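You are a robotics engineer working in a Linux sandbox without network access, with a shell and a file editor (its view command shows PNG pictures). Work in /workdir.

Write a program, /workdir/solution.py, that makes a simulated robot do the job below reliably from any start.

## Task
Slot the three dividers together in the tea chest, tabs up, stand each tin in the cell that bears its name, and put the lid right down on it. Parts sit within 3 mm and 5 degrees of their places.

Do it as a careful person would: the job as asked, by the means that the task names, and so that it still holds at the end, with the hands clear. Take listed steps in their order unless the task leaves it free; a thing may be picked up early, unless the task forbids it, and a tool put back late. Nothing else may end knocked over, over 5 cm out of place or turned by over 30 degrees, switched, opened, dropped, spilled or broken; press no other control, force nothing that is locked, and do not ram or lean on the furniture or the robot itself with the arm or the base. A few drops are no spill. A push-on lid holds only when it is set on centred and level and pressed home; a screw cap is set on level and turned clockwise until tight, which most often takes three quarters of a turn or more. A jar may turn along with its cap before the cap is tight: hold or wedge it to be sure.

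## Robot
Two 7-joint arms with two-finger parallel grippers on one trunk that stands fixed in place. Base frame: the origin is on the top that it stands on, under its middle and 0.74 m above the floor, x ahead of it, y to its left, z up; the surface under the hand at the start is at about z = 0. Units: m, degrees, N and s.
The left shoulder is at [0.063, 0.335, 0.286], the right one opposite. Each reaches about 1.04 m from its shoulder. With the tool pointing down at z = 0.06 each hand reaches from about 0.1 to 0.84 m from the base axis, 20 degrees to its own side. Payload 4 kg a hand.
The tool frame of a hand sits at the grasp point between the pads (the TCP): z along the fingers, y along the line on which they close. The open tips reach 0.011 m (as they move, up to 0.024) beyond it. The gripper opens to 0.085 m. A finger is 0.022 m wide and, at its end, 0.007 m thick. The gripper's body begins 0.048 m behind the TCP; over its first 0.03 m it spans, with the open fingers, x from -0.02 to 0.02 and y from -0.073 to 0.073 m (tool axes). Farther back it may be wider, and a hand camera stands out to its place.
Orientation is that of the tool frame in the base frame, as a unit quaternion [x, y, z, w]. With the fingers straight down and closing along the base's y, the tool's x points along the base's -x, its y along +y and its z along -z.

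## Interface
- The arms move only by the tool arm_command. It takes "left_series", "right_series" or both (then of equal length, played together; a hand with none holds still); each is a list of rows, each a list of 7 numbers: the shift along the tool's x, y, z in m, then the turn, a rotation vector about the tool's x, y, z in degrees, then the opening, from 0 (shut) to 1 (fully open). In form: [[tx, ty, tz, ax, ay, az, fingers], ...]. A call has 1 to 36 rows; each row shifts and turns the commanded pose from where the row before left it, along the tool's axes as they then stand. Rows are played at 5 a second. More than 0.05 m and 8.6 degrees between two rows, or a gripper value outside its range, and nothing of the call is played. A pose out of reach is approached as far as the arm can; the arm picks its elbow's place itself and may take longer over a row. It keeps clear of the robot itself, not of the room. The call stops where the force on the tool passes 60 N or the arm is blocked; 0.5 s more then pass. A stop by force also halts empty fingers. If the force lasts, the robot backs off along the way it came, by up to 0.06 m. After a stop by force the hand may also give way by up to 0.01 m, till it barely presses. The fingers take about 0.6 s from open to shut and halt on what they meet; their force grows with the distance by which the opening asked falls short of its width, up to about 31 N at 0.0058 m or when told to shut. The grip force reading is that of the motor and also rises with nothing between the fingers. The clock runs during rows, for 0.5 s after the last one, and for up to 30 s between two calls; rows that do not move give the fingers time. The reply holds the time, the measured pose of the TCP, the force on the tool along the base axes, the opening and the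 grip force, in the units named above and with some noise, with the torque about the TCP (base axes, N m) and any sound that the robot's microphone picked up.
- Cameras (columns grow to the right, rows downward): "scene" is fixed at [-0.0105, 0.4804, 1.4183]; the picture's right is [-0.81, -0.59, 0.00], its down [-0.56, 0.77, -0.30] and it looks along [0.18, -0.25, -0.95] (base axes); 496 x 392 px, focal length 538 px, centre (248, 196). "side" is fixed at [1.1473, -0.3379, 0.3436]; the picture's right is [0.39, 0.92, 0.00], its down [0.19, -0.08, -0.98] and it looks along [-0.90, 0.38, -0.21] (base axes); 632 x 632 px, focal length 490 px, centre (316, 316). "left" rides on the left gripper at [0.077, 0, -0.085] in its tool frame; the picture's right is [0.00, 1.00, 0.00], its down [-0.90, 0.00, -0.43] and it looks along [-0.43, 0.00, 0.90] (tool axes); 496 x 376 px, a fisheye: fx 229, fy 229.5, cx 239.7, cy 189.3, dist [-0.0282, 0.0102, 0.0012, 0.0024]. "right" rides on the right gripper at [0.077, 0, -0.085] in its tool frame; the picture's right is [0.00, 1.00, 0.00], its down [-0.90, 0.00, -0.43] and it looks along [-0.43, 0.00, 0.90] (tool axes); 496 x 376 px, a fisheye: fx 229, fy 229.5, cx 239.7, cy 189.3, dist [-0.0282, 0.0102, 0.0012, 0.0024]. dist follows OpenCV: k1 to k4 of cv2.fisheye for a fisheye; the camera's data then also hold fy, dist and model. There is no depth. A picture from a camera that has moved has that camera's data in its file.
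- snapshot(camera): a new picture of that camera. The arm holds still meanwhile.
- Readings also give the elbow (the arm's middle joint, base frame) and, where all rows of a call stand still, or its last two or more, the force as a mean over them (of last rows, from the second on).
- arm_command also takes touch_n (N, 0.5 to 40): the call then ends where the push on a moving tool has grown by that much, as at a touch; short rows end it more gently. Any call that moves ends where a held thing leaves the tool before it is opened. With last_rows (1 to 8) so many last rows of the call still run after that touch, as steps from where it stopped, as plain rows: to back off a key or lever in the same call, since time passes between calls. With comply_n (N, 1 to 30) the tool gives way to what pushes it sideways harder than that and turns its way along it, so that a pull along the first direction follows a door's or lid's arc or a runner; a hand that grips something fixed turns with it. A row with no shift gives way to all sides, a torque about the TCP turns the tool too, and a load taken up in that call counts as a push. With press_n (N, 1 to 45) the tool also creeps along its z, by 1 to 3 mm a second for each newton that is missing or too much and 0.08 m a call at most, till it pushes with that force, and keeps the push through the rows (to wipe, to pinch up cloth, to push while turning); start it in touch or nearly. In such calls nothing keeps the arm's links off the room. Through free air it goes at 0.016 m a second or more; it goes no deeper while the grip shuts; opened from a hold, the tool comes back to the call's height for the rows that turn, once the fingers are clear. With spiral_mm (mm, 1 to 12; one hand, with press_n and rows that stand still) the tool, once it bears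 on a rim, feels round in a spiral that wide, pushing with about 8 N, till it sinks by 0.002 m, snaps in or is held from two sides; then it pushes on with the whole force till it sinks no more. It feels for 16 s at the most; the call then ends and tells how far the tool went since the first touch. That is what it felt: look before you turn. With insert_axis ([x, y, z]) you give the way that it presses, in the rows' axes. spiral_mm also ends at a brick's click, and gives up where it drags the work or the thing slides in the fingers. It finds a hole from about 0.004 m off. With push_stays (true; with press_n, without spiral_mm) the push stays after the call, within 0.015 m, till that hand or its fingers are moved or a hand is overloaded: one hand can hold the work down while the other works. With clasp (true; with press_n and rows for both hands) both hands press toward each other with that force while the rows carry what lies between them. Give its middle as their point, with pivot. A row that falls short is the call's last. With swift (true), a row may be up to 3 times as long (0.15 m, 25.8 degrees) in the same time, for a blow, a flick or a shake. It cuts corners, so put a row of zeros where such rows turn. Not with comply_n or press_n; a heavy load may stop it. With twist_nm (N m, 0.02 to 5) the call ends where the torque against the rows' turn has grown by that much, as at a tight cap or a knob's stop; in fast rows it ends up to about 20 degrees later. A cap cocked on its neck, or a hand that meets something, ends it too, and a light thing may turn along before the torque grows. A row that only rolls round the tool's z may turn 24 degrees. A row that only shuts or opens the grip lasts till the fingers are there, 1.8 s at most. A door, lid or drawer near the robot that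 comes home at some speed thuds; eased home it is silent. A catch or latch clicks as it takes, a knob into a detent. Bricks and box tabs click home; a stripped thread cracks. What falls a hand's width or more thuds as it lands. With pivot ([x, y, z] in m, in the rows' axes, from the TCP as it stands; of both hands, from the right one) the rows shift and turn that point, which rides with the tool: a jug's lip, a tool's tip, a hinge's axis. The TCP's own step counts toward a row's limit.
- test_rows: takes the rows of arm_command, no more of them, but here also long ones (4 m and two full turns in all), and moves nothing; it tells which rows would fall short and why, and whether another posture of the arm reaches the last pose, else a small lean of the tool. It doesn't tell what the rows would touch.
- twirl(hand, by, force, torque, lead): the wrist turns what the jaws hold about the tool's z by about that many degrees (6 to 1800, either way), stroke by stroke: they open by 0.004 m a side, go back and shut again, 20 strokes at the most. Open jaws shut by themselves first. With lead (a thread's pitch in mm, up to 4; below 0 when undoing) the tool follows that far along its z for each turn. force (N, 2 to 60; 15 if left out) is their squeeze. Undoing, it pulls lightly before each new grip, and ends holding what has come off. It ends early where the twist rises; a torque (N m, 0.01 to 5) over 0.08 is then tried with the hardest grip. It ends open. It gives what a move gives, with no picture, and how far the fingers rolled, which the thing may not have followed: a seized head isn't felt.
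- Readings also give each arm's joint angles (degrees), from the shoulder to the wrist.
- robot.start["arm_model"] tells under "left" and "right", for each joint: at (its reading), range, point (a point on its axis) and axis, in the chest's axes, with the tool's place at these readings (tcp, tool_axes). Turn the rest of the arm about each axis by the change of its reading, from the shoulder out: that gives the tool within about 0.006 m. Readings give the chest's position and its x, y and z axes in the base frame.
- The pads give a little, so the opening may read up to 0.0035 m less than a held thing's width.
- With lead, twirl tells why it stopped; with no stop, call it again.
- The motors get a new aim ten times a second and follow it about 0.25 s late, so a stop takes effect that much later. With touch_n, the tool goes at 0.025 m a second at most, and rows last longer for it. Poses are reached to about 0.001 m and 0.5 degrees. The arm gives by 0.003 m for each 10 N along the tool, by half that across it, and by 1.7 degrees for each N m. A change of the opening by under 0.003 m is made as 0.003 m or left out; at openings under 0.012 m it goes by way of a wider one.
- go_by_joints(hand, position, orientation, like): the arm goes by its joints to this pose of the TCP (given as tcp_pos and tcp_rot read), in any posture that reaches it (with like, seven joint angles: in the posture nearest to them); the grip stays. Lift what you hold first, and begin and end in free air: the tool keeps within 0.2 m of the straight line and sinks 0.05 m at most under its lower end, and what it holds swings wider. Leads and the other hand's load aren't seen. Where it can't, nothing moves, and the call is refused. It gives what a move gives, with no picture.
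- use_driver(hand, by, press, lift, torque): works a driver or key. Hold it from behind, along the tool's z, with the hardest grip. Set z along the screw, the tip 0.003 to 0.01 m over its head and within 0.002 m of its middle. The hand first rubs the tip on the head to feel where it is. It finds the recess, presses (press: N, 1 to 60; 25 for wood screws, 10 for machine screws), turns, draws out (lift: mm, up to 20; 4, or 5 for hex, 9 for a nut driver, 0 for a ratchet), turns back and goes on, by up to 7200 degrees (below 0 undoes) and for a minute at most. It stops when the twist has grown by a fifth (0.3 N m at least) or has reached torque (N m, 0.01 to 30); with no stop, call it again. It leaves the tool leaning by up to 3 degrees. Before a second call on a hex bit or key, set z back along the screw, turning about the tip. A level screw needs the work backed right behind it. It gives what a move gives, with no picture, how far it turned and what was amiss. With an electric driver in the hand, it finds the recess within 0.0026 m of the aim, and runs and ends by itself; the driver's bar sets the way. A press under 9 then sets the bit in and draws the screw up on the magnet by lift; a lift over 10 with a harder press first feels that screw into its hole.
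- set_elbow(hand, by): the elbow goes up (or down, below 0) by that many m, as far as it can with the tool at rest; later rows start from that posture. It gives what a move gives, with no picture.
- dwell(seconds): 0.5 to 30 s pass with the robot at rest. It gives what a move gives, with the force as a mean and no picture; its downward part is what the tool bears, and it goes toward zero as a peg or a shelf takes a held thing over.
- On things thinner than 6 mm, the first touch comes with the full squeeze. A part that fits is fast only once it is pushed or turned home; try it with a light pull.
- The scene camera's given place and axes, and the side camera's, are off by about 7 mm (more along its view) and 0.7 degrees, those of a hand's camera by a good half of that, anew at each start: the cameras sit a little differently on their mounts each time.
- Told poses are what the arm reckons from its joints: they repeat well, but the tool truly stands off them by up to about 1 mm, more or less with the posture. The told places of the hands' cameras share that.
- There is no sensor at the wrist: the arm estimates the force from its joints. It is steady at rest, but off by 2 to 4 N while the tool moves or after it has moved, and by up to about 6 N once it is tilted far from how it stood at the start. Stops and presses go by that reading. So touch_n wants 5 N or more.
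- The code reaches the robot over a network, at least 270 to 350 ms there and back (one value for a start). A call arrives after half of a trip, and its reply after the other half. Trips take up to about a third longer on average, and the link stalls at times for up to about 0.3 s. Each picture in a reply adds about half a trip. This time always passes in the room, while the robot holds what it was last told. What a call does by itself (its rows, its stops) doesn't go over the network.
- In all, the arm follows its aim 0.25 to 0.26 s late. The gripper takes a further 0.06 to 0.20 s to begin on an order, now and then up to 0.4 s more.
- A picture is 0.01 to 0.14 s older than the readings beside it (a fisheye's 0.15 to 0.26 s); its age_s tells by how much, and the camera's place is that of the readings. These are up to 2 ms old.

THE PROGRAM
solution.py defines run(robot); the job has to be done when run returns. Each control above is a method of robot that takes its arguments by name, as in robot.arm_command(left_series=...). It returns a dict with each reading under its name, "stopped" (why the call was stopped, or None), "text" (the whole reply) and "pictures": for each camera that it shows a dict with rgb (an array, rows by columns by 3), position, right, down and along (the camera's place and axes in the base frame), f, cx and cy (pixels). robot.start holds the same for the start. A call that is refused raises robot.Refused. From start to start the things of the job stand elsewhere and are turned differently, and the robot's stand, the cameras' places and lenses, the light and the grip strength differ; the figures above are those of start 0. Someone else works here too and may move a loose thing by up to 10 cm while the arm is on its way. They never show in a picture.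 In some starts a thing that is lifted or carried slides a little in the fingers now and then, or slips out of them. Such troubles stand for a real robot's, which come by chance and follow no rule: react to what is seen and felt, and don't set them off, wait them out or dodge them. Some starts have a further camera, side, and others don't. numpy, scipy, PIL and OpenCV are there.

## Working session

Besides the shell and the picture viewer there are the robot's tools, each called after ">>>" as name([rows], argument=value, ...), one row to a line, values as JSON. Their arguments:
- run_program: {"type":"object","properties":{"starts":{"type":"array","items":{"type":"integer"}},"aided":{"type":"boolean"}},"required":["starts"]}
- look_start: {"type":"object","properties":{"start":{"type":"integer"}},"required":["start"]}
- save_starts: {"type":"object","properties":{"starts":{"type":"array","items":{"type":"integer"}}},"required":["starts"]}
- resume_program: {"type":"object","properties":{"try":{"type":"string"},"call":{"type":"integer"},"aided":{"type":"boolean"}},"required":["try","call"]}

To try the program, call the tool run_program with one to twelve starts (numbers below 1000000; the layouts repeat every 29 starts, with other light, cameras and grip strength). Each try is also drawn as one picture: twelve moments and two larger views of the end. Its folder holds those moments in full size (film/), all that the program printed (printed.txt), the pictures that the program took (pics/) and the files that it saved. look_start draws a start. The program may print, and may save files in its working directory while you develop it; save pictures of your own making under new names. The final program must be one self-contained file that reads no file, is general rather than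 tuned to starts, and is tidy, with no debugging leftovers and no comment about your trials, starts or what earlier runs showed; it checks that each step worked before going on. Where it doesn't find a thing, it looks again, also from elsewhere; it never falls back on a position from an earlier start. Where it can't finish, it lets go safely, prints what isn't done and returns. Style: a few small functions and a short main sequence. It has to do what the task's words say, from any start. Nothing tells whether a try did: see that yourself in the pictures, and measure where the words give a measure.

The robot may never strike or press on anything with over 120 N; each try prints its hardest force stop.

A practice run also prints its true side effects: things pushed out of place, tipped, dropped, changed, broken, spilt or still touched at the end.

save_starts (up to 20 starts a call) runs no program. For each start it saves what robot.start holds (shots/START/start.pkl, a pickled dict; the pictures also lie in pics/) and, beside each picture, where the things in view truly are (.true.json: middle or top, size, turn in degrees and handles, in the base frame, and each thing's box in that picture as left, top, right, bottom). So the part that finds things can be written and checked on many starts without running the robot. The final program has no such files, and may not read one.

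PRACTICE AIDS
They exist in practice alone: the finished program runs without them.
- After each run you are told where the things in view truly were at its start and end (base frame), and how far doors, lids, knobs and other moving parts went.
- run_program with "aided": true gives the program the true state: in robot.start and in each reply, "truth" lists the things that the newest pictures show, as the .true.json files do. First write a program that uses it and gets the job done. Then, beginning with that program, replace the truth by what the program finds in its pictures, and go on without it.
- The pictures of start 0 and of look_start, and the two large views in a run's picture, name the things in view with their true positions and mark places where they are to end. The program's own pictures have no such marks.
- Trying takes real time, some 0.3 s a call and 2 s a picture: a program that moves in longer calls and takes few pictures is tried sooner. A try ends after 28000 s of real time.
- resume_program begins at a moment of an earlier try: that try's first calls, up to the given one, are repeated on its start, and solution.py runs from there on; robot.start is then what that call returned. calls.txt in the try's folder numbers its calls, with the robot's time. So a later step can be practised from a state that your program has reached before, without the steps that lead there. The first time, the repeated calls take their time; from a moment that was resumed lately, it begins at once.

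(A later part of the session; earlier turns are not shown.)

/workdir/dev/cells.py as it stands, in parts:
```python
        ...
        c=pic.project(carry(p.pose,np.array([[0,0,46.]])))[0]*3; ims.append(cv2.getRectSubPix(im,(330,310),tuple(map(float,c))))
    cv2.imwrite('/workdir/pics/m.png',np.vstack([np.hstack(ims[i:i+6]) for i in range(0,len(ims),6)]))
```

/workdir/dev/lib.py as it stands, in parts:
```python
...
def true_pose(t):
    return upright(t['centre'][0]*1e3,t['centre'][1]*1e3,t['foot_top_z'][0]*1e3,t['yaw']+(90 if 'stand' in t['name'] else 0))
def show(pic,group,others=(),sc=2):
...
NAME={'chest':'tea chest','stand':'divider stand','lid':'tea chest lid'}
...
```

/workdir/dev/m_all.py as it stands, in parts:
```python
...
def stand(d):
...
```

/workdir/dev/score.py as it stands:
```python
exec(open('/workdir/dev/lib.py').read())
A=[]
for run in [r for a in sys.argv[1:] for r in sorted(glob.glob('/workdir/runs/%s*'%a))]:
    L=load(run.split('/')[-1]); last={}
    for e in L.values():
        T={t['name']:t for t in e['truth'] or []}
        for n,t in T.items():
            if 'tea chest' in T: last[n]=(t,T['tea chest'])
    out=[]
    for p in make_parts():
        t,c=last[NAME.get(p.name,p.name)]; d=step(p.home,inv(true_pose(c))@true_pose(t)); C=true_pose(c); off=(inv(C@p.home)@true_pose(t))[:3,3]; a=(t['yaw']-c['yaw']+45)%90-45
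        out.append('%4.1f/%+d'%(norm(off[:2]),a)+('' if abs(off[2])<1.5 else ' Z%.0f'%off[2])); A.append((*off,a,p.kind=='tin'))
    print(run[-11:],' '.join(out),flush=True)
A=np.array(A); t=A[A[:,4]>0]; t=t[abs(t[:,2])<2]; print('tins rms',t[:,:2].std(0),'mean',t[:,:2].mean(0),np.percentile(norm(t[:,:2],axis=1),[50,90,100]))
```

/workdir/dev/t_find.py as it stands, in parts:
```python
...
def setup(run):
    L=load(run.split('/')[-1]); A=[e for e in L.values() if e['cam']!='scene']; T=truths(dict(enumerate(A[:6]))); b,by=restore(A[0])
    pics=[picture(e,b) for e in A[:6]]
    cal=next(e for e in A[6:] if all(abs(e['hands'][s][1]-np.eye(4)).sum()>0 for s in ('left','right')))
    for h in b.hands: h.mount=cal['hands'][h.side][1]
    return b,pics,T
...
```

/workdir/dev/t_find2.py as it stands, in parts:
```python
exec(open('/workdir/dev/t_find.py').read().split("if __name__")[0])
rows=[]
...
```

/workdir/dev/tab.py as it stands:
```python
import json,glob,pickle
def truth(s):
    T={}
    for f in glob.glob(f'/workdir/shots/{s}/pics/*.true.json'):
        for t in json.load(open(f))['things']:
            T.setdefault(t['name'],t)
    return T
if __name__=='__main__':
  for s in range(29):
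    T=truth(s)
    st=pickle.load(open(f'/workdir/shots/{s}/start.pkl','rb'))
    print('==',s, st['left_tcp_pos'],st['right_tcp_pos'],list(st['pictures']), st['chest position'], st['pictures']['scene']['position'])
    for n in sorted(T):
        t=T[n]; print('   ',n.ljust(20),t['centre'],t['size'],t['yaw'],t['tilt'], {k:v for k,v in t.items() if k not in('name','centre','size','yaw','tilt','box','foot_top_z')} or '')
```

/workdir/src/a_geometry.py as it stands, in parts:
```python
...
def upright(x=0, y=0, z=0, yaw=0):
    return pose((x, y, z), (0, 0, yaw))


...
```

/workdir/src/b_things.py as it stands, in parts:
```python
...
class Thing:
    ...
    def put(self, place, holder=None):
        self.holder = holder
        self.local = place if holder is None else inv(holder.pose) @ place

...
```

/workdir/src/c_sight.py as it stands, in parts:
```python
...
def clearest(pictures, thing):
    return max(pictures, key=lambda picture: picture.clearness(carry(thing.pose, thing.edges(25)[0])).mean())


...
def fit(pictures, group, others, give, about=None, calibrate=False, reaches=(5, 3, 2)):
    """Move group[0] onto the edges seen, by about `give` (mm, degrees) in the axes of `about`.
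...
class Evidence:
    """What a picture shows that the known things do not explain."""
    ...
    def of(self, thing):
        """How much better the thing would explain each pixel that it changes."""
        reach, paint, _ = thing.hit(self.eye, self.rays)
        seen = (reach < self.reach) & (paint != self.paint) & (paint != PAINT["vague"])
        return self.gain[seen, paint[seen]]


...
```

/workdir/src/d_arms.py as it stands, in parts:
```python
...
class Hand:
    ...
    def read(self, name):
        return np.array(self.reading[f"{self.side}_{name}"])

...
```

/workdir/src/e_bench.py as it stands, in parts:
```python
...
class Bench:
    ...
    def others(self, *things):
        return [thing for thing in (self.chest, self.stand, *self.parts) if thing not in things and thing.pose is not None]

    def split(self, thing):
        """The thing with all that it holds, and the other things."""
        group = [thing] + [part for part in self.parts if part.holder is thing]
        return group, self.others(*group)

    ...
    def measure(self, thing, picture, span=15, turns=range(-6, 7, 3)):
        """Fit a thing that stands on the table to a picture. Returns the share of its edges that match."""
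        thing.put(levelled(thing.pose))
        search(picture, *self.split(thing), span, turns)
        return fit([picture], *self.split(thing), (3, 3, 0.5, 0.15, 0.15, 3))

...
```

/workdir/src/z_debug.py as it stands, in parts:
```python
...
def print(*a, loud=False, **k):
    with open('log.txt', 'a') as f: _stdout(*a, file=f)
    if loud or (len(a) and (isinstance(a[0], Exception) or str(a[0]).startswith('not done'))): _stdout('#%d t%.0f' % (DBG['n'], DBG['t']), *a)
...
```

```bash
cd /workdir; cat src/d_arms.py src/z_debug.py; cat dev/build.sh dev/ev.sh dev/lg.sh dev/ed.py
```

```text
# ---------------------------------------------------------------- the arms

UPPER_ARM, FOREARM, WRIST = 420.8, 314.3, 309.5    # the wrist lies that far behind the TCP
CLEAR = 100                                        # above everything that stands on the table
HOVER = 55                                         # how far from a grip the hand stops to look
# Balls (x, y, z, radius) that cover the hand and its camera, and rods (end, end, radius) that cover the trunk.
BALLS = np.array([(0, 0, -5, 30), (0, 42, -55, 28), (0, -42, -55, 28), (80, 0, -93, 30), (0, 0, -95, 44),
                  *((0, 0, z, 48) for z in (-150, -205, -260, -310))], float)
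TRUNK = [((0, 0, 0), (0, 0, 10), 60), ((-110, 0, 105), (45, 0, 105), 36), ((0, 0, 130), (-100, 0, 580), 30)]


def gap_to_rods(points, radii, rods):
    """For each set of balls, its least distance from the rods."""
    starts, ends, thick = (np.array(column, float) for column in zip(*rods))
    offsets, spans = points[..., None, :] - starts, ends - starts
    along = np.clip(dot(offsets, spans) / (dot(spans, spans) + 1e-9), 0, 1)
    return ((norm(offsets - along[..., None] * spans, axis=-1) - thick).min(-1) - radii).min(-1)


def eased(rows):
    """Shares of a way that needs so many rows at full pace, with a gentle start and end."""
    count = int(rows) + 3
    pace = np.minimum(np.minimum(np.arange(count) + 0.5, np.arange(count)[::-1] + 0.5) / 2, 1)
    return np.cumsum(pace) / pace.sum()


def line(start, goal, pace=30):
    change = step(start, goal)
    return [start @ pose(share * change[:3], share * change[3:])
            for share in eased(max(norm(change[:3]) / pace, norm(change[3:]) / min(pace / 2, 7)))]


class Hand:
    def __init__(self, robot, side):
        self.robot, self.side, self.reading = robot, side, robot.start
        foot = np.multiply(robot.start["arm_model"][side]["point"][0], (1, 1, 0))
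        self.shoulder = 1000 * (foot + robot.start["chest position"])
        self.sign = np.sign(self.shoulder[1])
        self.rest = pointing_down(400, 500 * self.sign, 270, 25 * self.sign)
        self.rest_angles = self.posture(self.rest[None])[2][0]
        self.pose, self.opening, self.mount = self.told(), 85, np.eye(4)
        self.other = self.load = self.grip = self.load_picture = self.calibrated = None

    def read(self, name):
        return np.array(self.reading[f"{self.side}_{name}"])

    @property
    def width(self):
        return 1000 * self.read("width")

    @property
    def berth(self):
        """Where the hand waits: at its resting pose, or with a load as far below that as is safe."""
        return self.rest if self.load is None else raised(self.rest, CLEAR - carry(self.rest, self.load_points())[:, 2].min())

    @property
    def parked(self):
        return near(self.pose, self.rest, 8, 3) or near(self.pose, self.berth, 8, 3)

    def told(self):
        return pose(1000 * self.read("tcp_pos"), Rotation.from_quat(self.read("tcp_rot")).as_rotvec(degrees=True))

    def posture(self, tools):
        """Elbow, wrist and joint angles for each tool pose, with the elbow on top."""
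        def corner(a, b, opposite):
            return np.arccos(np.clip((a * a + b * b - opposite ** 2) / (2 * a * b), -1, 1))

        wrist = tools[:, :3, 3] - WRIST * tools[:, :3, 2]
        (x, y, z), far = (wrist - self.shoulder).T, norm(wrist - self.shoulder, axis=1)
        heading, tilt = np.arctan2(y, x), np.arccos(z / far) - corner(UPPER_ARM, far, FOREARM)
        bend = np.pi - corner(UPPER_ARM, FOREARM, far)
        elbow = self.shoulder + Rotation.from_euler("ZY", np.c_[heading, tilt]).apply([0, 0, UPPER_ARM])
        forearm = Rotation.from_euler("ZY", np.c_[heading, tilt + bend])
        twist, nod, roll = (forearm.inv() * Rotation.from_matrix(tools[:, :3, :3])).as_euler("ZYZ").T
        angles = np.c_[-self.sign * heading, tilt, 0 * tilt, bend, self.sign * twist, nod, self.sign * (roll - np.pi)]
        return elbow, wrist, wrap(np.degrees(angles))

    def rods(self):
        """Rods that cover this arm as it stands, with its load; the first is its pillar."""
        elbow, balls = 1000 * self.read("elbow"), carry(self.pose, BALLS[:, :3])
        rods = [(self.shoulder * (1, 1, 0), self.shoulder, 48), (self.shoulder, elbow, 55), (elbow, balls[-1], 50),
                *zip(balls, balls, BALLS[:, 3])]
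        if self.load:
            ends = np.array([(side * (self.load.high.max() - 20), 0, 25) for side in (1, -1)])
            rods.append((*carry(self.load.pose, ends), 25))
        return rods

    def room(self, tools, load=None):
        """How much room each tool pose leaves the joints, the arm and a load (points): 0 is none, 1 is plenty."""
        elbow, wrist, angles = self.posture(tools)
        far, balls = norm(wrist - self.shoulder, axis=1), carry(tools, BALLS[:, :3])
        links = np.stack([self.shoulder + share * (elbow - self.shoulder) for share in (0.5, 0.75, 1)]
                         + [elbow + share * (wrist - elbow) for share in (0.33, 0.66)], 1)
        beside = TRUNK + self.other.rods()
        around = beside + self.rods()[:1]
        rooms = [(far - 243) / 25, (734 - far) / 40, (115 - abs(angles[:, 4])) / 30, (angles[:, 5] - 8) / 10,
                 (115 - angles[:, 5]) / 10, (172 - abs(angles[:, 6])) / 40, (wrist[:, 0] + 100) / 50,
                 (gap_to_rods(balls, BALLS[:, 3], around) - 5) / 35, (gap_to_rods(links, 50, beside) - 10) / 60,
                 (gap_to_rods(balls, BALLS[:, 3], self.other.rods()[1:]) - 30) / 50,
                 ((balls[:, 3:, 2] - BALLS[3:, 3]).min(1) - 50) / (CLEAR - 50)]
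        if load is not None:
            rooms.append(gap_to_rods(carry(tools, load), 0, around) / 20)
        return np.min(rooms, axis=0).clip(max=1)

    def polar(self, tool):
        """A tool pose as the wrist's range and heading, the TCP's height, and the hand's yaw from there and tilt."""
        x, y, _ = tool[:3, 3] - WRIST * tool[:3, 2] - self.shoulder
        heading, yaw = np.degrees(np.arctan2([y, tool[0, 1]], [x, -tool[1, 1]]))
        return np.r_[np.hypot(x, y), heading, tool[2, 3], wrap(yaw - heading), step(pointing_down(0, 0, 0, yaw), tool)[3:]]

    def arc(self, start, goal, bulge, shares):
        """Tool poses on a swing about the shoulder, on which the wrist never winds up."""
        tools, first, last = [], self.polar(start), self.polar(goal)
        for share in shares:
            far, heading, height, yaw, *tilt = first + share * (last - first)
            tool = pointing_down(0, 0, height, heading + yaw) @ pose(turn=tilt)
            outward = upright(yaw=heading)[:2, 0] * (far + bulge * np.sin(np.pi * share))
            tool[:2, 3] = self.shoulder[:2] + outward + WRIST * tool[:2, 2]
            tools.append(tool)
        return np.array(tools)

    def way(self, start, goal, load=None):
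        """The room on the best way over everything from start to goal, and its (start, goal, bulge)."""
        points = np.array([(0, 0, TIP + 6)]) if load is None else load
        ends = [raised(end, max(0, CLEAR - carry(end, points)[:, 2].min())) for end in (start, goal)]
        best = -np.inf, None
        for bulge in (0, 60, -60, 130, 200):
            rooms = self.room(self.arc(*ends, bulge, np.linspace(0, 1, 17)), load)
            room = rooms[1:-1].min()
            if room > best[0]:
                best = room, (*ends, bulge)
            if room >= rooms[[0, -1]].min():
                break
        return best

    def follow(self, tools, **options):
        """Play rows through the poses. Returns whether the last one was reached."""
        for first in range(0, len(tools), 36):
            batch, before = [self.pose, *tools[first:first + 36]], self.told()
            rows = [[*map(float, step(a, b) / (1000, 1000, 1000, 1, 1, 1)), self.opening / 85]
                    for a, b in zip(batch, batch[1:])]
            self.reading = self.other.reading = self.robot.arm_command(**{self.side + "_series": rows}, **options)
            reached = self.pose @ inv(before) @ self.told()
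            arrived = not self.reading["stopped"] and near(reached, batch[-1], 6, 2.5)
            self.pose = batch[-1] if arrived else reached
            self.check()
            self.other.check()
            if not arrived:
                return False
        return True

    def check(self):
        """Notice when the hand has been pushed away, or has lost its load."""
        if not near(self.pose, self.told(), 6, 3):
            self.pose = self.told()
        if self.load and self.width < self.grip.width / 2:
            part, self.load = self.load, None
            raise part.lose("slipped out of the fingers")

    def move(self, goal, pace=30, **options):
        return self.follow(line(self.pose, goal, pace) + [goal], **options)

    def lift(self, by):
        return self.move(raised(self.pose, by), pace=12)

    def set_opening(self, opening):
        self.opening = opening
        self.follow([self.pose] * 2)

    def grasp(self, place, grip):
        """Close in along the fingers and grip a part that lies at the place; where that fails, draw back."""
        tool, opening = place @ grip.tool, self.opening
        if self.move(drawn_back(tool, 35)) and not self.move(tool, pace=4, touch_n=8):
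            self.move(drawn_back(self.pose, finger_reach(grip.width) - finger_reach(opening)))
        if (inv(tool) @ self.pose)[2, 3] > -10:
            self.set_opening(0)
            if abs(self.width - grip.width) < 4:
                return True
            self.set_opening(opening)
        self.move(drawn_back(self.pose, HOVER), pace=12)
        return False

    def hold(self, part, grip):
        self.load, self.grip = part, grip
        part.put(part.pose, self)

    def let_go(self):
        self.load = None
        self.set_opening(min(85, self.grip.width + 9))

    def load_points(self):
        return None if self.load is None else carry(self.load.local, self.load.edges(25)[0])

    def travel(self, goal):
        """Go up, over everything and down to the goal."""
        room, (start, end, bulge) = self.way(self.pose, goal, self.load_points())
        trial = self.arc(start, end, bulge, np.linspace(0, 1, 21))
        steps = np.array([step(a, b) for a, b in zip(trial, trial[1:])])
        rows = 20 * max(norm(steps[:, :3], axis=1).max() / 40, norm(steps[:, 3:], axis=1).max() / 7.5)
        tools = [] if near(self.pose, start, 0.1, 1) else line(self.pose, start, 15)
        tools += list(self.arc(start, end, bulge, eased(rows)))
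        tools += [] if near(end, goal, 0.1, 1) else line(end, goal, 15)
        if room < -0.2 or not self.follow(tools + [goal]):
            raise Blocked(f"the {self.side} hand did not get through")

    def reset(self):
        """Go by the joints to the resting pose, in the posture from which all ways are planned."""
        self.reading = self.robot.go_by_joints(
            hand=self.side, position=(self.rest[:3, 3] / 1000).tolist(), like=self.rest_angles.tolist(),
            orientation=Rotation.from_matrix(self.rest[:3, :3]).as_quat().tolist())
        self.pose = self.told()
        self.check()

    def room_to_park(self):
        return -np.inf if self.parked else self.way(self.pose, self.berth, self.load_points())[0]

    def park(self):
        if not self.parked:
            if self.other.room_to_park() > self.room_to_park() + 0.2:
                self.other.park()
            try:
                self.travel(self.berth)
            except Blocked:
                self.lift(max(0, 200 - self.pose[2, 3]))
        if not self.parked or abs(self.read("joint angles") - self.rest_angles).max() > 40:
            self.reset()
        if not self.load and self.opening < 85:
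            self.set_opening(85)

    def look(self):
        picture = Picture(self.robot.snapshot(camera=self.side)["pictures"][self.side], self)
        self.pose = picture.tool
        return picture


def best_option(options, hopes, merit):
    """The option of the greatest merit; hopes are upper bounds of the merits, which have to be above 0."""
    best, most = None, 0
    for i in np.argsort(-np.asarray(hopes), kind="stable"):
        if hopes[i] <= most + 0.01:
            break
        value = min(hopes[i], merit(*options[i]))
        if value > most:
            best, most = options[i], value
    if best is None:
        raise Blocked("there is no room for the hands")
    return best


def hand_gap(tool, opening, things):
    """Least distance of a hand from the things; none where it would be in the table."""
    points = carry(tool, gripper(min(85, opening), tool).edges(6)[0])
    return gaps_to(things, points, 30).min() * (points[:, 2].min() > -1)


def choose_grip(hands, part, grips, goals, others):
    """The hand and the grip with the most room for taking the part to one of the goals; upright hands are preferred."""
    options, hopes, tools = [], [], np.array([grip.tool for grip in grips]).reshape(-1, 4, 4)
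    ease = 1 - np.degrees(np.arccos(-(part.pose @ tools)[:, 2, 2].clip(-1, 1))) / 100
    misses = sum(norm((part.pose @ tools)[:, :3, 3] - spot, axis=1) < 12 for spot in part.missed_at)
    worth = ease * (ease > 0.35) * [grip.worth for grip in grips] * 0.2 ** misses * (misses < 2)
    for hand, goal in product(hands, goals if grips else []):
        rooms = [hand.room(raised(place @ tools, up)) for place in (part.pose, goal) for up in (0, CLEAR)]
        options += [(hand, grip, goal, share) for grip, share in zip(grips, worth)]
        hopes += list(np.min(rooms, axis=0) * worth)

    def merit(hand, grip, goal, share):
        start, end, load = part.pose @ grip.tool, goal @ grip.tool, carry(inv(grip.tool), part.edges(25)[0])
        gap = min(hand_gap(start, grip.width + 16, others + [part]), hand_gap(start, grip.width, others),
                  hand_gap(end, grip.width + 8, others),
                  hand_gap(drawn_back(start, HOVER), grip.width + 16, others + [part]))
        if gap < 0.5:
            return 0
        return share * min((gap - 0.5) / 4, hand.way(hand.pose, drawn_back(start, HOVER))[0], hand.way(start, end, load)[0])

    return best_option(options, hopes, merit)[:2]


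def choose_meeting(giver, goals, others):
    """Where a hand holds its part out, and the grip by which the other hand takes it from there to one of the goals."""
    part, taker, load = giver.load, giver.other, giver.load_points()
    places = np.array([upright(x, y, z, bearing) @ pose(turn=(0, lean, 0)) @ pointing_down(0, 0, 0, turn)
                       for x, y, z, bearing, lean, turn in product((480, 400), (40 * giver.sign, -40 * giver.sign), [230], 90 * giver.sign + np.arange(-40, 41, 20),
                                                                   (15, 30, 45, 60, 70), range(0, 360, 20))])
    rooms, options, hopes = giver.room(places, load), [], []
    places, rooms = places[rooms > 0.2], rooms[rooms > 0.2]
    for grip in part.grips:
        tools = places @ part.local @ grip.tool
        apart = giver.sign * (drawn_back(places, WRIST) - drawn_back(tools, WRIST))[:, 1, 3]
        hope = np.min([rooms, taker.room(tools), (apart - 250) / 120, (0.1 - tools[:, 2, 2]) / 0.7], axis=0)
        options.append((places[hope.argmax()], grip))
        hopes.append(min(hope.max(), taker.room(np.array(goals) @ grip.tool).max()))

    def merit(place, grip):
        tool, stand_off = part.pose @ grip.tool, drawn_back(place @ part.local @ grip.tool, 2 * HOVER)
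        return min((hand_gap(tool, grip.width + 24, [gripper(giver.width + 9, giver.pose)]) - 2) / 12,
                   max(hand_gap(goal @ grip.tool, grip.width + 8, others) - 0.5 for goal in goals) / 4,
                   giver.way(giver.pose, place, load)[0], taker.way(taker.pose, stand_off)[0])

    return best_option(options, hopes, merit)


def choose_drag(hands, part, others):
    """The hand, its pose on a low spot of the part, and the shift that leaves the part the most room."""
    points, middle = carry(part.pose, part.inside[0]), part.inside[0].mean(0)
    shifts = [upright(yaw=bearing)[:3, 0] * length for bearing, length in product(range(0, 360, 30), (15, 30, 50))]
    overlap = np.mean(gaps_to(others, points, 1) == 0)
    worths = [gaps_to(others, (points + shift) * (1, 1, 0) + (0, 0, 15), 50).mean() / 50
              * all(np.mean(gaps_to(others, points + share * shift, 1) == 0) < overlap + 0.02 for share in (0.3, 0.6, 1))
              for shift in shifts]
    options = []
    for hand, spot, yaw in product(hands, carry(part.pose, middle + 0.6 * (part.inside[0][:15] - middle)), range(0, 360, 45)):
        top = heights([part], spot[None])[0]
        tools = np.array([pointing_down(*(spot + shift)[:2], top + TIP, yaw) for shift in (0, *shifts)])
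        rooms = hand.room(tools) * (top > 0) / (1 + top / 40 + norm(spot - points.mean(0)) / 200)
        options += [(hand, tools[0], *option) for option in zip(shifts, np.minimum(rooms[0], rooms[1:]) * worths)]
    return best_option(options, [option[3] for option in options], lambda hand, tool, shift, worth: worth * min(
        hand_gap(pose(share * shift) @ tool, 0, others) / 6 for share in (0, 0.5, 1)))[:3]


def eye_at(target, bearing, slope, distance):
    return carry(upright(*target, bearing) @ pose(turn=(0, -slope, 0)), np.array([distance, 0, 0]))


def choose_view(hand, target, views, distance):
    """A tool pose from which the hand sees the target; views maps (bearing, slope) to their worth."""
    options = []
    for ((bearing, slope), worth), turn, lean in product(views.items(), range(0, 360, 20), (0, 15, 30)):
        tool = upright(yaw=bearing) @ pose(turn=(0, lean, 0)) @ pointing_down(0, 0, 0, turn)
        tool[:3, 3] = eye_at(target, bearing, slope, distance) - carry(tool, CAMERA_IN_TOOL[:3, 3])
        sight = unit(carry(inv(tool @ CAMERA_IN_TOOL), target))
        if -0.42 < sight[1] < -0.05 and sight[2] > 0.8 and tool[2, 3] > CLEAR + TIP:
            options.append((tool, worth * sight[2]))
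    tools, worths = map(np.array, zip(*options))
    return best_option(options, hand.room(tools) * worths, lambda tool, worth: worth * hand.way(hand.pose, tool)[0])[0]




# ================================================================ DEBUG (practice builds only)
import pickle, time, traceback
np.set_printoptions(precision=2, suppress=True, linewidth=200)
_stdout = print
def print(*a, loud=False, **k):
    with open('log.txt', 'a') as f: _stdout(*a, file=f)
    if loud or (len(a) and (isinstance(a[0], Exception) or str(a[0]).startswith('not done'))): _stdout('#%d t%.0f' % (DBG['n'], DBG['t']), *a)
DBG = dict(n=0, bench=None, log=[], truth={}, t=0)
def _v(T): return None if T is None else step(np.eye(4), T)
def _state():
    b = DBG['bench']
    hold = lambda h: None if h is None else getattr(h, 'name', None) or h.side
    return dict(things={t.name: (hold(t.holder), None if t.local is None else t.local.copy()) for t in (b.chest, b.stand, *b.parts)},
                hands={h.side: (h.pose.copy(), h.mount.copy(), float(h.width), h.load and h.load.name, dict((k, v) for k, v in h.reading.items() if k not in ('pictures', 'truth', 'arm_model'))) for h in b.hands},
                extra=dict(lost={p.name: p.lost_at for p in b.parts}, grips={h.side: h.grip and (h.grip.tool, h.grip.width) for h in b.hands}))
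class _Robot:
    def __init__(s, robot): s.r = robot; s.start = robot.start; s.Refused = robot.Refused
    def __getattr__(s, name):
        def call(**kw):
            DBG['n'] += 1
            r = getattr(s.r, name)(**kw)
            DBG['t'] = r.get('t', DBG['t'])
            for t in r.get('truth') or []: DBG['truth'][t['name']] = t
            if name == 'snapshot':
                p = dict(r['pictures'][kw['camera']]); p['rgb'] = cv2.imencode('.png', np.asarray(p['rgb']))[1]
                with open('log.pkl', 'ab') as f: pickle.dump(dict(n=DBG['n'], cam=kw['camera'], shot=p, truth=r.get('truth'), **_state()), f)
                print(f"#{DBG['n']} snap {kw['camera']}")
            else:
                k = kw.get('hand') or ('left' if 'left_series' in kw else 'right')
                ex = [l for l in r['text'].split('\n') if not l.startswith(('t:', 'stops so far', 'left_', 'right_', 'chest', k + ' joints allow'))]
                print(f"#{DBG['n']} t{r['t']:.0f} {k[0].upper()} {name[:3]} {len(kw.get(k + '_series', []))}", np.round(1e3 * np.array(r[k + '_tcp_pos']), 1), 'F', r[k + '_contact_force'],
                      'w%.1f' % (1e3 * r[k + '_width']), 'q', np.round(r[k + '_joint angles']).astype(int), {a: b for a, b in kw.items() if a.endswith('_n')} or '', ('!! ' + ' '.join(ex)[:230]) if ex else '')
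            return r
        return call
def _wrap(owner, name, after):
    f = owner[name] if isinstance(owner, dict) else getattr(owner, name)
    def g(*a, **k):
        t0 = time.process_time()
        try: r = f(*a, **k)
        except Trouble as e:
            if not getattr(e, 'told', 0): print('   TROUBLE in', name, e); e.told = 1
            raise
        m = after(r, *a, **k)
        if m: print('   ', name, *m, '(%.1fs)' % (time.process_time() - t0))
        return r
    if isinstance(owner, dict): owner[name] = g
    else: setattr(owner, name, g)
def _tr(thing):
    t = DBG['truth'].get({'chest': 'tea chest', 'stand': 'divider stand', 'lid': 'tea chest lid'}.get(thing.name, thing.name))
    return '' if t is None else 'true %s z%s yaw %s tilt %s' % (np.round(1e3 * np.array(t['centre'][:2])), round(1e3 * t['foot_top_z'][0]), t['yaw'], t['tilt'])
_init = Bench.__init__
def _init2(s, robot): _init(s, robot); DBG['bench'] = s
Bench.__init__ = _init2
_wrap(Bench, 'measure', lambda r, b, t, p, span=15, *a, **k: span != 25 and (t.name, '%.2f' % r, _v(t.pose), _tr(t)))
_wrap(Bench, 'find', lambda r, b, t, *a, **k: (t.name, _v(t.pose), _tr(t)))
_wrap(Bench, 'calibrate', lambda r, b, h: (h.side, _v(h.mount), _v(b.chest.pose), _tr(b.chest)))
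_wrap(Bench, 'measure_load', lambda r, b, h, *a, **k: (h.load.name, '%.2f' % r, 'in hand', _v(inv(h.grip.tool) @ inv(h.load.local)), _tr(h.load)))
_wrap(globals(), 'choose_grip', lambda r, hands, part, *a: (part.name, r[0].side, r[1].width, r[0].polar(part.pose @ r[1].tool)))
_wrap(globals(), 'choose_meeting', lambda r, g, *a: (g.polar(r[0]), g.other.polar(r[0] @ g.load.local @ r[1].tool)))
_wrap(globals(), 'choose_drag', lambda r, hands, part, *a: (part.name, r[0].side, r[1][:3, 3], r[2]))
_caller = lambda: __import__('sys')._getframe(3).f_code.co_name
_wrap(globals(), 'is_seated', lambda r, b, p: (p.name, r, min((step(g, p.pose) for g in goals_of(b, p)), key=norm), _tr(p)))
def _rel(p):
    t, c = DBG['truth'].get(p.name), DBG['truth'].get('tea chest')
    if not t or not c: return ''
    P = lambda t: upright(t['centre'][0] * 1e3, t['centre'][1] * 1e3, 0, t['yaw'])
    return 'true', (inv(P(c) @ p.home) @ P(t))[:2, 3], (t['yaw'] - c['yaw'] + 45) % 90 - 45
_wrap(globals(), 'read_name', lambda r, pic, p, o: (p.name, r, (inv(p.home) @ p.local)[:2, 3], '%.1f' % ((np.degrees(np.arctan2(p.local[1, 0], p.local[0, 0])) + 45) % 90 - 45), *_rel(p)))
_wrap(globals(), 'sameness', lambda r, *a: ('%.2f' % r,))
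def _loc(r, pics, p, o, spot, home):
    c = carry(p.pose, (p.low.min(0) + p.high.max(0)) / 2)
    return p.name, np.array(r), 'spot', spot[:3, 3], 'centre', c, 'up', p.pose[:3, 2], 'x', p.pose[:3, 0], _tr(p)
_wrap(globals(), 'locate', _loc)
_wrap(Evidence, 'of', lambda r, e, t: _caller() == 'leave' and (t.name, 'EVIDENCE %.2f' % r.mean(), len(r)))
_wrap(globals(), 'fit', lambda r, p, g, *a, **k: _caller() not in ('measure', 'measure_load', 'weigh') and (g[0].name, '%.2f' % r, _v(g[0].pose), _tr(g[0])))
for _n in 'centre', 'pick_up', 'set_in', 'leave', 'hand_over', 'put_down', 'drag': _wrap(globals(), _n, lambda r, *a, **k: ('done',))
_run = run
def run(robot):
    try: _run(_Robot(robot))
    except Exception: print(traceback.format_exc()[-900:], loud=True)
#!/bin/sh
cd /workdir
if [ "$1" = final ]; then cat src/[a-y]_*.py > solution.py; else cat src/[a-z]_*.py > solution.py; fi
if [ "$1" = drop ]; then echo "TIPPED, KINDS = $2, '$3'" >> solution.py; cat dev/drop.py >> solution.py; sed -i "s/for _ in range(16):/for _ in range(${4:-4}):/" solution.py; fi
python -c "import ast;ast.parse(open('solution.py').read())" && wc -l solution.py
#!/bin/sh
# ev.sh RUN FROM TO : events only
sed -n "/^#$2 /,/^#$3 /p" /workdir/runs/$1/log.txt | awk '/^#/{n=$1} /!!|touch_n|press_n/{print; next} /^    [a-z]/{if ($1!="measure" && $1!="find" && $1!="sameness" && $2!="done") print n, $0; next} /^[a-zD]/{print n, $0}' | sed 's/ q \[[^]]*\]//; s/the commanded pose.*//; s/stops so far.* N//; s/the force on the tool changed by as much as was asked/TOUCH/; s/stopped in row/row/; s/([a-z]* hand)//; s/ tab divider//; s/ divider//; s/spot \[[^]]*\]//; s/ F \[[^]]*\]//; s/([0-9.]*s)//; s/\(\.[0-9]\)[0-9]/\1/g; s/  */ /g; s/\[ /[/g; s/ \]/]/g' | cut -c1-${W:-170}
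#!/bin/sh
# lg.sh RUN FROM TO [q] : short log
if [ -n "$4" ]; then Q='s/zzz//'; else Q='s/ q \[[^]]*\]//'; fi
sed -n "/^#$2 /,/^#$3 /p" /workdir/runs/$1/log.txt | grep -v snap | sed "$Q"'; s/the commanded pose.*//; s/stops so far.* N//; s/the force on the tool changed by as much as was asked/TOUCH/; s/  */ /g; s/ F \[[^]]*\]//; s/([0-9.]*s)//' | cut -c1-${W:-150}
def sub(f,a,b,n=1):
    s=open('/workdir/src/'+f).read(); assert s.count(a)>=1,(f,a); assert n!=1 or s.count(a)==1,(f,a,s.count(a)); open('/workdir/src/'+f,'w').write(s.replace(a,b))
def span(f,a,z,b):
    s=open('/workdir/src/'+f).read(); i=s.index(a); j=s.index(z,i) if z else len(s); open('/workdir/src/'+f,'w').write(s[:i]+b+s[j:])
```

```bash
cd /workdir; for r in runs/01[678]_*; do echo $r $(grep -m1 "find stand" $r/log.txt | sed 's/  */ /g'); done; sh dev/ev.sh 018_start77 20 80; cat dev/t_find.py; cat dev/lib.py
```

```text
runs/016_start58 find stand [ 244.15 -149.49 -0.03 -0.02 -0.16 178.16] true [ 246. -149.] z0 yaw 88.0 tilt 0 (15.0s)
runs/016_start59 find stand [253.47 272.33 -0.22 -0.09 0.01 9.6 ] true [252. 273.] z0 yaw -81.0 tilt 0 (17.0s)
runs/016_start60 find stand [ 244.6 -213.35 0.46 -0.02 -0.15 174.51] true [ 246. -214.] z0 yaw 84.0 tilt 0 (16.5s)
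runs/016_start61 find stand [296.2 147.2 0.02 0. 0.03 0.85] true [296. 148.] z0 yaw -89.0 tilt 0 (14.4s)
runs/016_start62 find stand [ 219.13 -227.12 0.17 -0.01 0.01 -169.14] true [ 219. -228.] z0 yaw 101.0 tilt 0 (17.3s)
runs/016_start63 find stand [ 313.09 -226.28 0.25 -0.23 -0.02 170.92] true [ 312. -227.] z0 yaw 81.0 tilt 0 (16.9s)
runs/016_start64 find stand [ 228.04 -223.78 0.03 -0.12 -0.3 178.3 ] true [ 228. -224.] z0 yaw 88.0 tilt 0 (16.8s)
runs/016_start65 find stand [ 269.07 -168.3 0.21 -0.04 0.35 171.85] true [ 269. -169.] z0 yaw 82.0 tilt 0 (15.1s)
runs/017_start66 find stand [ 369.05 -276.21 0.21 -0.13 0.19 179.48] true [ 367. -277.] z0 yaw 89.0 tilt 0 (19.1s)
runs/017_start67 find stand [385.36 157.34 0.35 0.16 0.05 -22.56] true [385. 159.] z0 yaw -113.0 tilt 0 (16.2s)
runs/017_start68 find stand [ 284.22 -307.14 0.86 0.06 -0.39 169.61] true [ 282. -307.] z0 yaw 80.0 tilt 0 (19.6s)
runs/017_start69 find stand [ 247.06 -226.85 -0.18 0.02 0.01 163.17] true [ 248. -228.] z0 yaw 73.0 tilt 0 (17.6s)
runs/018_start70 find stand [ 203.09 -191.12 0.36 -0.02 -0.2 -169.65] true [ 202. -191.] z0 yaw 100.0 tilt 0 (12.9s)
runs/018_start71 find stand [ 400.43 -236.61 -0.5 0.07 0.13 -177.29] true [ 400. -235.] z0 yaw 93.0 tilt 0 (15.7s)
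runs/018_start72 find stand [ 433.18 -212.08 0.06 -0.05 0.06 -172.4 ] true [ 433. -214.] z0 yaw 97.0 tilt 0 (15.5s)
runs/018_start73 find stand [ 260.18 -205.23 0.77 -0.12 -0.19 -178.99] true [ 259. -205.] z0 yaw 91.0 tilt 0 (13.9s)
runs/018_start74 find stand [379.64 382.43 -0.03 -0. 0.01 6.43] true [381. 383.] z0 yaw -84.0 tilt 0 (14.8s)
runs/018_start75 find stand [ 246.3 -251.43 -0.34 -0.02 -0.15 152.52] true [ 248. -253.] z0 yaw 62.0 tilt 0 (15.5s)
runs/018_start76 find stand [340.47 192.78 -0.19 -0.02 -0.03 12.76] true [350. 195.] z0 yaw -77.0 tilt 0 (14.2s)
runs/018_start77 find stand [ 231.18 -207.35 0.41 -0.17 -0.03 13.01] true [ 230. -209.] z0 yaw 104.0 tilt 0 (13.6s)
#24 fit chest 0.9 [394.5 5.2 0. -0. -0. -170.0] true [395. 5.] z0 yaw -170.0 tilt 0 
#24 calibrate left [-1.4 3.9 -7.2 -0.1 0.4 -0.1] [394.5 5.2 0. -0. -0. -170.0] true [395. 5.] z0 yaw -170.0 tilt 0 
#33 fit chest 0.9 [396.1 6.1 0. -0. -0. -170.6] true [395. 5.] z0 yaw -170.0 tilt 0 
#33 calibrate right [-2.6 -0.6 -11.3 0.1 0.1 0.7] [396.1 6.1 0. -0. -0. -170.6] true [395. 5.] z0 yaw -170.0 tilt 0 
#34 choose_grip twin left 5 [565.8 -69.4 60.4 82.5 -0.1 0.0 -0.] 
#36 fit twin 0.8 [228.8 -208.5 6.0 -0.0 0.0 13.5] true [230. -209.] z6 yaw -166.0 tilt 0 
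#38 t142 L arm 12 [257.2 -202.7 60.7] w20.7 {'touch_n': 8} 
#40 fit twin 0.0 [228.8 -208.5 6.0 -0.0 0.0 13.5] true [230. -209.] z6 yaw -166.0 tilt 0 
#45 measure_load twin 0.9 in hand [-0.6 0.1 -0.1 -0.2 0.0 -0.3] true [454. 14.] z72 yaw 100.0 tilt 3 
#46 t168 L arm 31 [456.9 -12.1 69.5] w4.7 {'touch_n': 6} 
#47 t172 L arm 19 [457. -12.4 64.8] w4.7 {'touch_n': 6} !! row 14 : TOUCH; 
#47 is_seated twin True [0.3 0.0 0.3 0. 0. -0.] true [452. 14.] z10 yaw 100.0 tilt 0 
#50 of twin EVIDENCE 1.7 144 
#50 is_seated twin True [0.3 0.0 -0. 0. 0. -0.] true [452. 14.] z10 yaw 100.0 tilt 0 
#53 choose_grip long left 5 [614.3 -68.0 61.8 81.5 -0.0 -12.0 0.] 
#55 fit long 0.3 [240.1 -252.3 6.1 -0.3 0.0 13.7] true [220. -165.] z6 yaw -167.0 tilt 0 
#57 t204 L arm 12 [228. -255. 63.2] w21.3 {'touch_n': 8} 
#59 fit long 0.4 [239.5 -252.2 6.1 -0.3 0.0 14.] true [220. -165.] z6 yaw -167.0 tilt 0 
#64 t225 L arm 31 [408.9 6.4 86.9] w4.7 {'touch_n': 6} !! row 27 : TOUCH; 
#68 measure_load long 0.4 in hand [-3.2 -0.0 1.8 0.1 4.8 -0.] true [220. -165.] z6 yaw -166.0 tilt 0 
#69 t236 L arm 6 [411.9 7.3 129.3] w4.7 {'touch_n': 8} 
#71 measure_load long 0.4 in hand [-3.8 0.0 0.5 0.1 1.7 -0.0] true [220. -165.] z6 yaw -166.0 tilt 0 
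#72 t241 L arm 5 [411.8 7.3 131.3] w4.7 {'touch_n': 8} 
#74 measure_load long 0.3 in hand [-4.4 -0.1 1.6 0.1 3.9 0.1] true [220. -165.] z6 yaw -166.0 tilt 0 
#74 the long is not seen in the hand
exec(open('/workdir/dev/lib.py').read())
class Close(Exception): pass
def la(s,spot): raise Close(spot)
Bench.look_at=la
def setup(run):
    L=load(run.split('/')[-1]); A=[e for e in L.values() if e['cam']!='scene']; T=truths(dict(enumerate(A[:6]))); b,by=restore(A[0])
    pics=[picture(e,b) for e in A[:6]]
    cal=next(e for e in A[6:] if all(abs(e['hands'][s][1]-np.eye(4)).sum()>0 for s in ('left','right')))
    for h in b.hands: h.mount=cal['hands'][h.side][1]
    return b,pics,T
if __name__=='__main__':
  for run in [r for a in sys.argv[1:] for r in sorted(glob.glob('/workdir/runs/%s*'%a))]:
    b,pics,T=setup(run); out=[]; t0=time.time()
    for t in (b.chest,b.parts[-1],b.stand,*sorted(b.parts[3:-1],key=lambda t:"break" in t.name)):
        P=true_pose(T[NAME.get(t.name,t.name)]); m=''
        try: b.find(t,pics)
        except Close: m='?'
        d=step(P,t.pose) if t.pose is not None else np.ones(6)*999; a=(d[5]+90)%180-90 if len(t.flips)>1 else d[5]
        if m or norm(d[:2])>4 or abs(a)>3: out.append('%s%s %.0f %.0f'%(t.name[:5],m,norm(d[:2]),a))
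        if norm(d[:2])>30: t.put(P)
    print(run[-8:],' | '.join(out),'%.0fs'%(time.time()-t0),flush=True)
import sys,pickle,time,glob
sys.path.insert(0,'/workdir/dev')
for f in sorted(glob.glob('/workdir/src/[a-y]_*.py')): exec(compile(open(f).read(),f,'exec'))
from tab import truth
np.set_printoptions(precision=2,suppress=True,linewidth=170)
class Far: width=85; pose=upright(0,0,5000); load=None
class FakeHand:
    def __init__(s,width=85): s.width=width; s.mount=np.eye(4); s.pose=None; s.other=Far
class FakeRobot:
    def __init__(s,n): s.start=pickle.load(open(f'/workdir/shots/{n}/start.pkl','rb'))
def make():
    T=dict(chest=Thing('tea chest',chest_boxes(),symmetric=False),stand=Thing('divider stand',stand_boxes(),symmetric=False))
    T.update(zip(['twin','long','middle',*CELLS,'lid'],make_parts())); T['lid'].name='tea chest lid'
    for n,y in(('long',-45),('twin',0),('middle',45)): T[n].holder=T['stand']; T[n].local=upright(0,y,6)
    return T
def true_pose(t):
    return upright(t['centre'][0]*1e3,t['centre'][1]*1e3,t['foot_top_z'][0]*1e3,t['yaw']+(90 if 'stand' in t['name'] else 0))
def show(pic,group,others=(),sc=2):
    im=(np.clip(pic.light*.55,0,1)**(1/2.2)*255).astype(np.uint8)[...,::-1]; im=cv2.resize(im,None,fx=sc,fy=sc,interpolation=cv2.INTER_CUBIC)
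    D=lambda P,c:[cv2.circle(im,tuple(np.round((p+.5)*sc-.5).astype(int).tolist()),1,c,-1) for p in P if abs(p).max()<1e4]
    if group:
        P,n,c=outline(pic,list(group),list(others))
        if len(P):
            q,ok=find_edges(pic,P,n,c,2,group[0].faintest_edge); px=pic.project(P); good=ok&(norm(q-px,axis=1)<.8)
            D(px[good],(0,255,0)); D(px[~good],(0,0,255))
    return im
from resume import load
MODEL=pickle.load(open('/workdir/shots/0/start.pkl','rb'))['arm_model']
class LogRobot:
    def __init__(s,e): s.start=dict(e['hands']['left'][4],arm_model=MODEL)
def restore(e,b=None,things=True):
    b=b or Bench(LogRobot(e)); by={t.name:t for t in (b.chest,b.stand,*b.parts)}; by.update({h.side:h for h in b.hands})
    if things:
        for n,(h,l) in e['things'].items(): by[n].holder=by.get(h); by[n].local=l
    for h in b.hands:
        h.pose,h.mount,w,ld,h.reading=e['hands'][h.side]; h.load=by.get(ld); h.opening=0 if ld else min(85,w); h.grip=Grip(inv(h.load.local),w,1) if ld else None
    return b,by
def picture(e,b):
    by={h.side:h for h in b.hands}
    for h in b.hands: h.pose,_,w,ld,h.reading=e['hands'][h.side]
    shot=dict(e['shot'],rgb=cv2.imdecode(e['shot']['rgb'],cv2.IMREAD_UNCHANGED))
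    p=Picture(shot,by.get(e['cam']))
    if p.hand: p.hand.pose=p.tool
    return p
NAME={'chest':'tea chest','stand':'divider stand','lid':'tea chest lid'}
def truths(L):
    T={}
    for e in L.values():
        for t in e['truth'] or []: T[t['name']]=t
    return T
```

```bash
cd /workdir; export OMP_NUM_THREADS=1 OPENBLAS_NUM_THREADS=1; python dev/score.py 018; grep -n "measure stand" runs/018_start77/log.txt | head
```

```text
018_start70  0.8/+0  1.0/+0  0.3/+0  0.6/+1  0.7/+0  1.8/+0  0.4/+0  1.6/+0  2.3/+0  1.0/-1
018_start71  0.1/+0  0.0/+0  1.1/+0  2.2/-1  2.3/+0  2.2/-1  0.3/+0  1.1/+0  1.7/-1  1.0/+0
018_start72  1.3/+0  0.0/+0  0.3/+0  0.5/-1  2.3/+0  1.8/+0  1.4/-1  1.2/+0  1.4/+0  1.4/+0
018_start73  0.4/+0  0.0/+0  0.8/+1  0.8/+1  1.5/+2  1.3/+1  1.5/+1  0.7/+1  1.3/+0  1.0/+0
018_start74  0.5/+0  0.0/+0  0.7/+0  1.9/-1  0.9/+0  1.1/+0  2.0/+0  0.3/+0  1.2/+0  1.0/+0
018_start75  1.0/+0  1.0/+0  0.8/-1  1.9/+1  0.5/-1  2.0/+0  1.5/+0  0.3/+0  0.4/-1  1.0/+0
018_start76  0.6/+0  1.0/+0  0.5/+0  0.2/+1  1.9/+0  1.8/+0  1.3/+0  1.2/+1  1.0/+0  1.4/+0
018_start77  1.1/+0 244.0/+4 Z-4 342.5/+44 Z-10 185.8/-43 Z-10 430.2/+43 Z-10 488.0/-39 Z-10 366.7/-10 Z-10 243.0/-26 Z-10 265.3/-24 Z-10 454.0/-44 Z-46
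tins rms [1.02 1.01] mean [ 0.14 -0.04] [1.32 2.16 2.34]
51:    measure stand 0.65 [ 229.48 -208.24    0.07   -0.04    0.01   13.49] true [ 230. -209.] z0 yaw 104.0 tilt 0 (0.8s)
85:    measure stand 0.65 [ 229.68 -208.63   -0.1    -0.34    0.06   13.55] true [ 230. -209.] z0 yaw 103.0 tilt 0 (0.6s)
```

```bash
cd /workdir; export OMP_NUM_THREADS=1 OPENBLAS_NUM_THREADS=1; cat > dev/t_stand.py <<'EOF'
__name__='x'
exec(open('/workdir/dev/t_find.py').read())
for run in [r for a in sys.argv[1:] for r in sorted(glob.glob('/workdir/runs/%s*'%a))]:
    try: b,pics,T=setup(run)
    except Exception as e: print(run,'skip'); continue
    for t in (b.chest,*b.parts[3:]): t.put(true_pose(T[NAME.get(t.name,t.name)]))
    P=true_pose(T['divider stand']); out=[]; ims=[]
    for flip in 0,180:
        b.stand.put(P@upright(yaw=flip)); pic=clearest(pics,b.stand)
        sh=b.measure(b.stand,pic,25,range(-20,21,5))
        g,o=b.split(b.stand)
        ev=Evidence(pic,o+[b.stand]); gain=sum(ev.of(p).sum() for p in g[1:])
        long=fit([pic],[b.parts[1]],b.others(b.parts[1]),(3,.5,0,0,0,.5)); b.parts[1].local=upright(0,-45,6)
        out.append('%.2f ev %5.0f long %.2f'%(sh,gain,long)); ims.append(show(pic,g,o))
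    print(run[-11:],' | '.join(out),flush=True)
cv2.imwrite('/workdir/pics/m.png',np.hstack(ims))
EOF
python dev/t_stand.py 016 017 018
```

```text
016_start58 0.81 ev   676 long 0.78 | 0.65 ev   287 long 0.41
016_start59 0.77 ev   724 long 0.75 | 0.58 ev   172 long 0.16
016_start60 0.76 ev   478 long 0.49 | 0.65 ev   181 long 0.36
016_start61 0.80 ev   539 long 0.80 | 0.64 ev   275 long 0.33
016_start62 0.81 ev   575 long 0.44 | 0.62 ev   232 long 0.23
016_start63 0.73 ev   504 long 0.57 | 0.69 ev   275 long 0.37
016_start64 0.79 ev   692 long 0.66 | 0.67 ev   240 long 0.39
016_start65 0.80 ev   689 long 0.74 | 0.65 ev   263 long 0.30
017_start66 0.70 ev   394 long 0.78 | 0.55 ev    44 long 0.22
017_start67 0.84 ev   527 long 0.76 | 0.67 ev   249 long 0.52
017_start68 0.81 ev   758 long 0.79 | 0.65 ev   213 long 0.29
017_start69 0.80 ev   647 long 0.34 | 0.60 ev   238 long 0.24
018_start70 0.71 ev   651 long 0.49 | 0.52 ev   268 long 0.27
018_start71 0.77 ev   553 long 0.66 | 0.60 ev   166 long 0.24
018_start72 0.75 ev   523 long 0.57 | 0.61 ev   142 long 0.25
018_start73 0.66 ev   429 long 0.44 | 0.65 ev   156 long 0.32
018_start74 0.85 ev   632 long 0.85 | 0.68 ev   113 long 0.27
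018_start75 0.83 ev   723 long 0.64 | 0.66 ev   262 long 0.25
018_start76 0.88 ev   322 long 0.53 | 0.64 ev   121 long 0.38
018_start77 0.77 ev   494 long 0.45 | 0.73 ev   170 long 0.27
```

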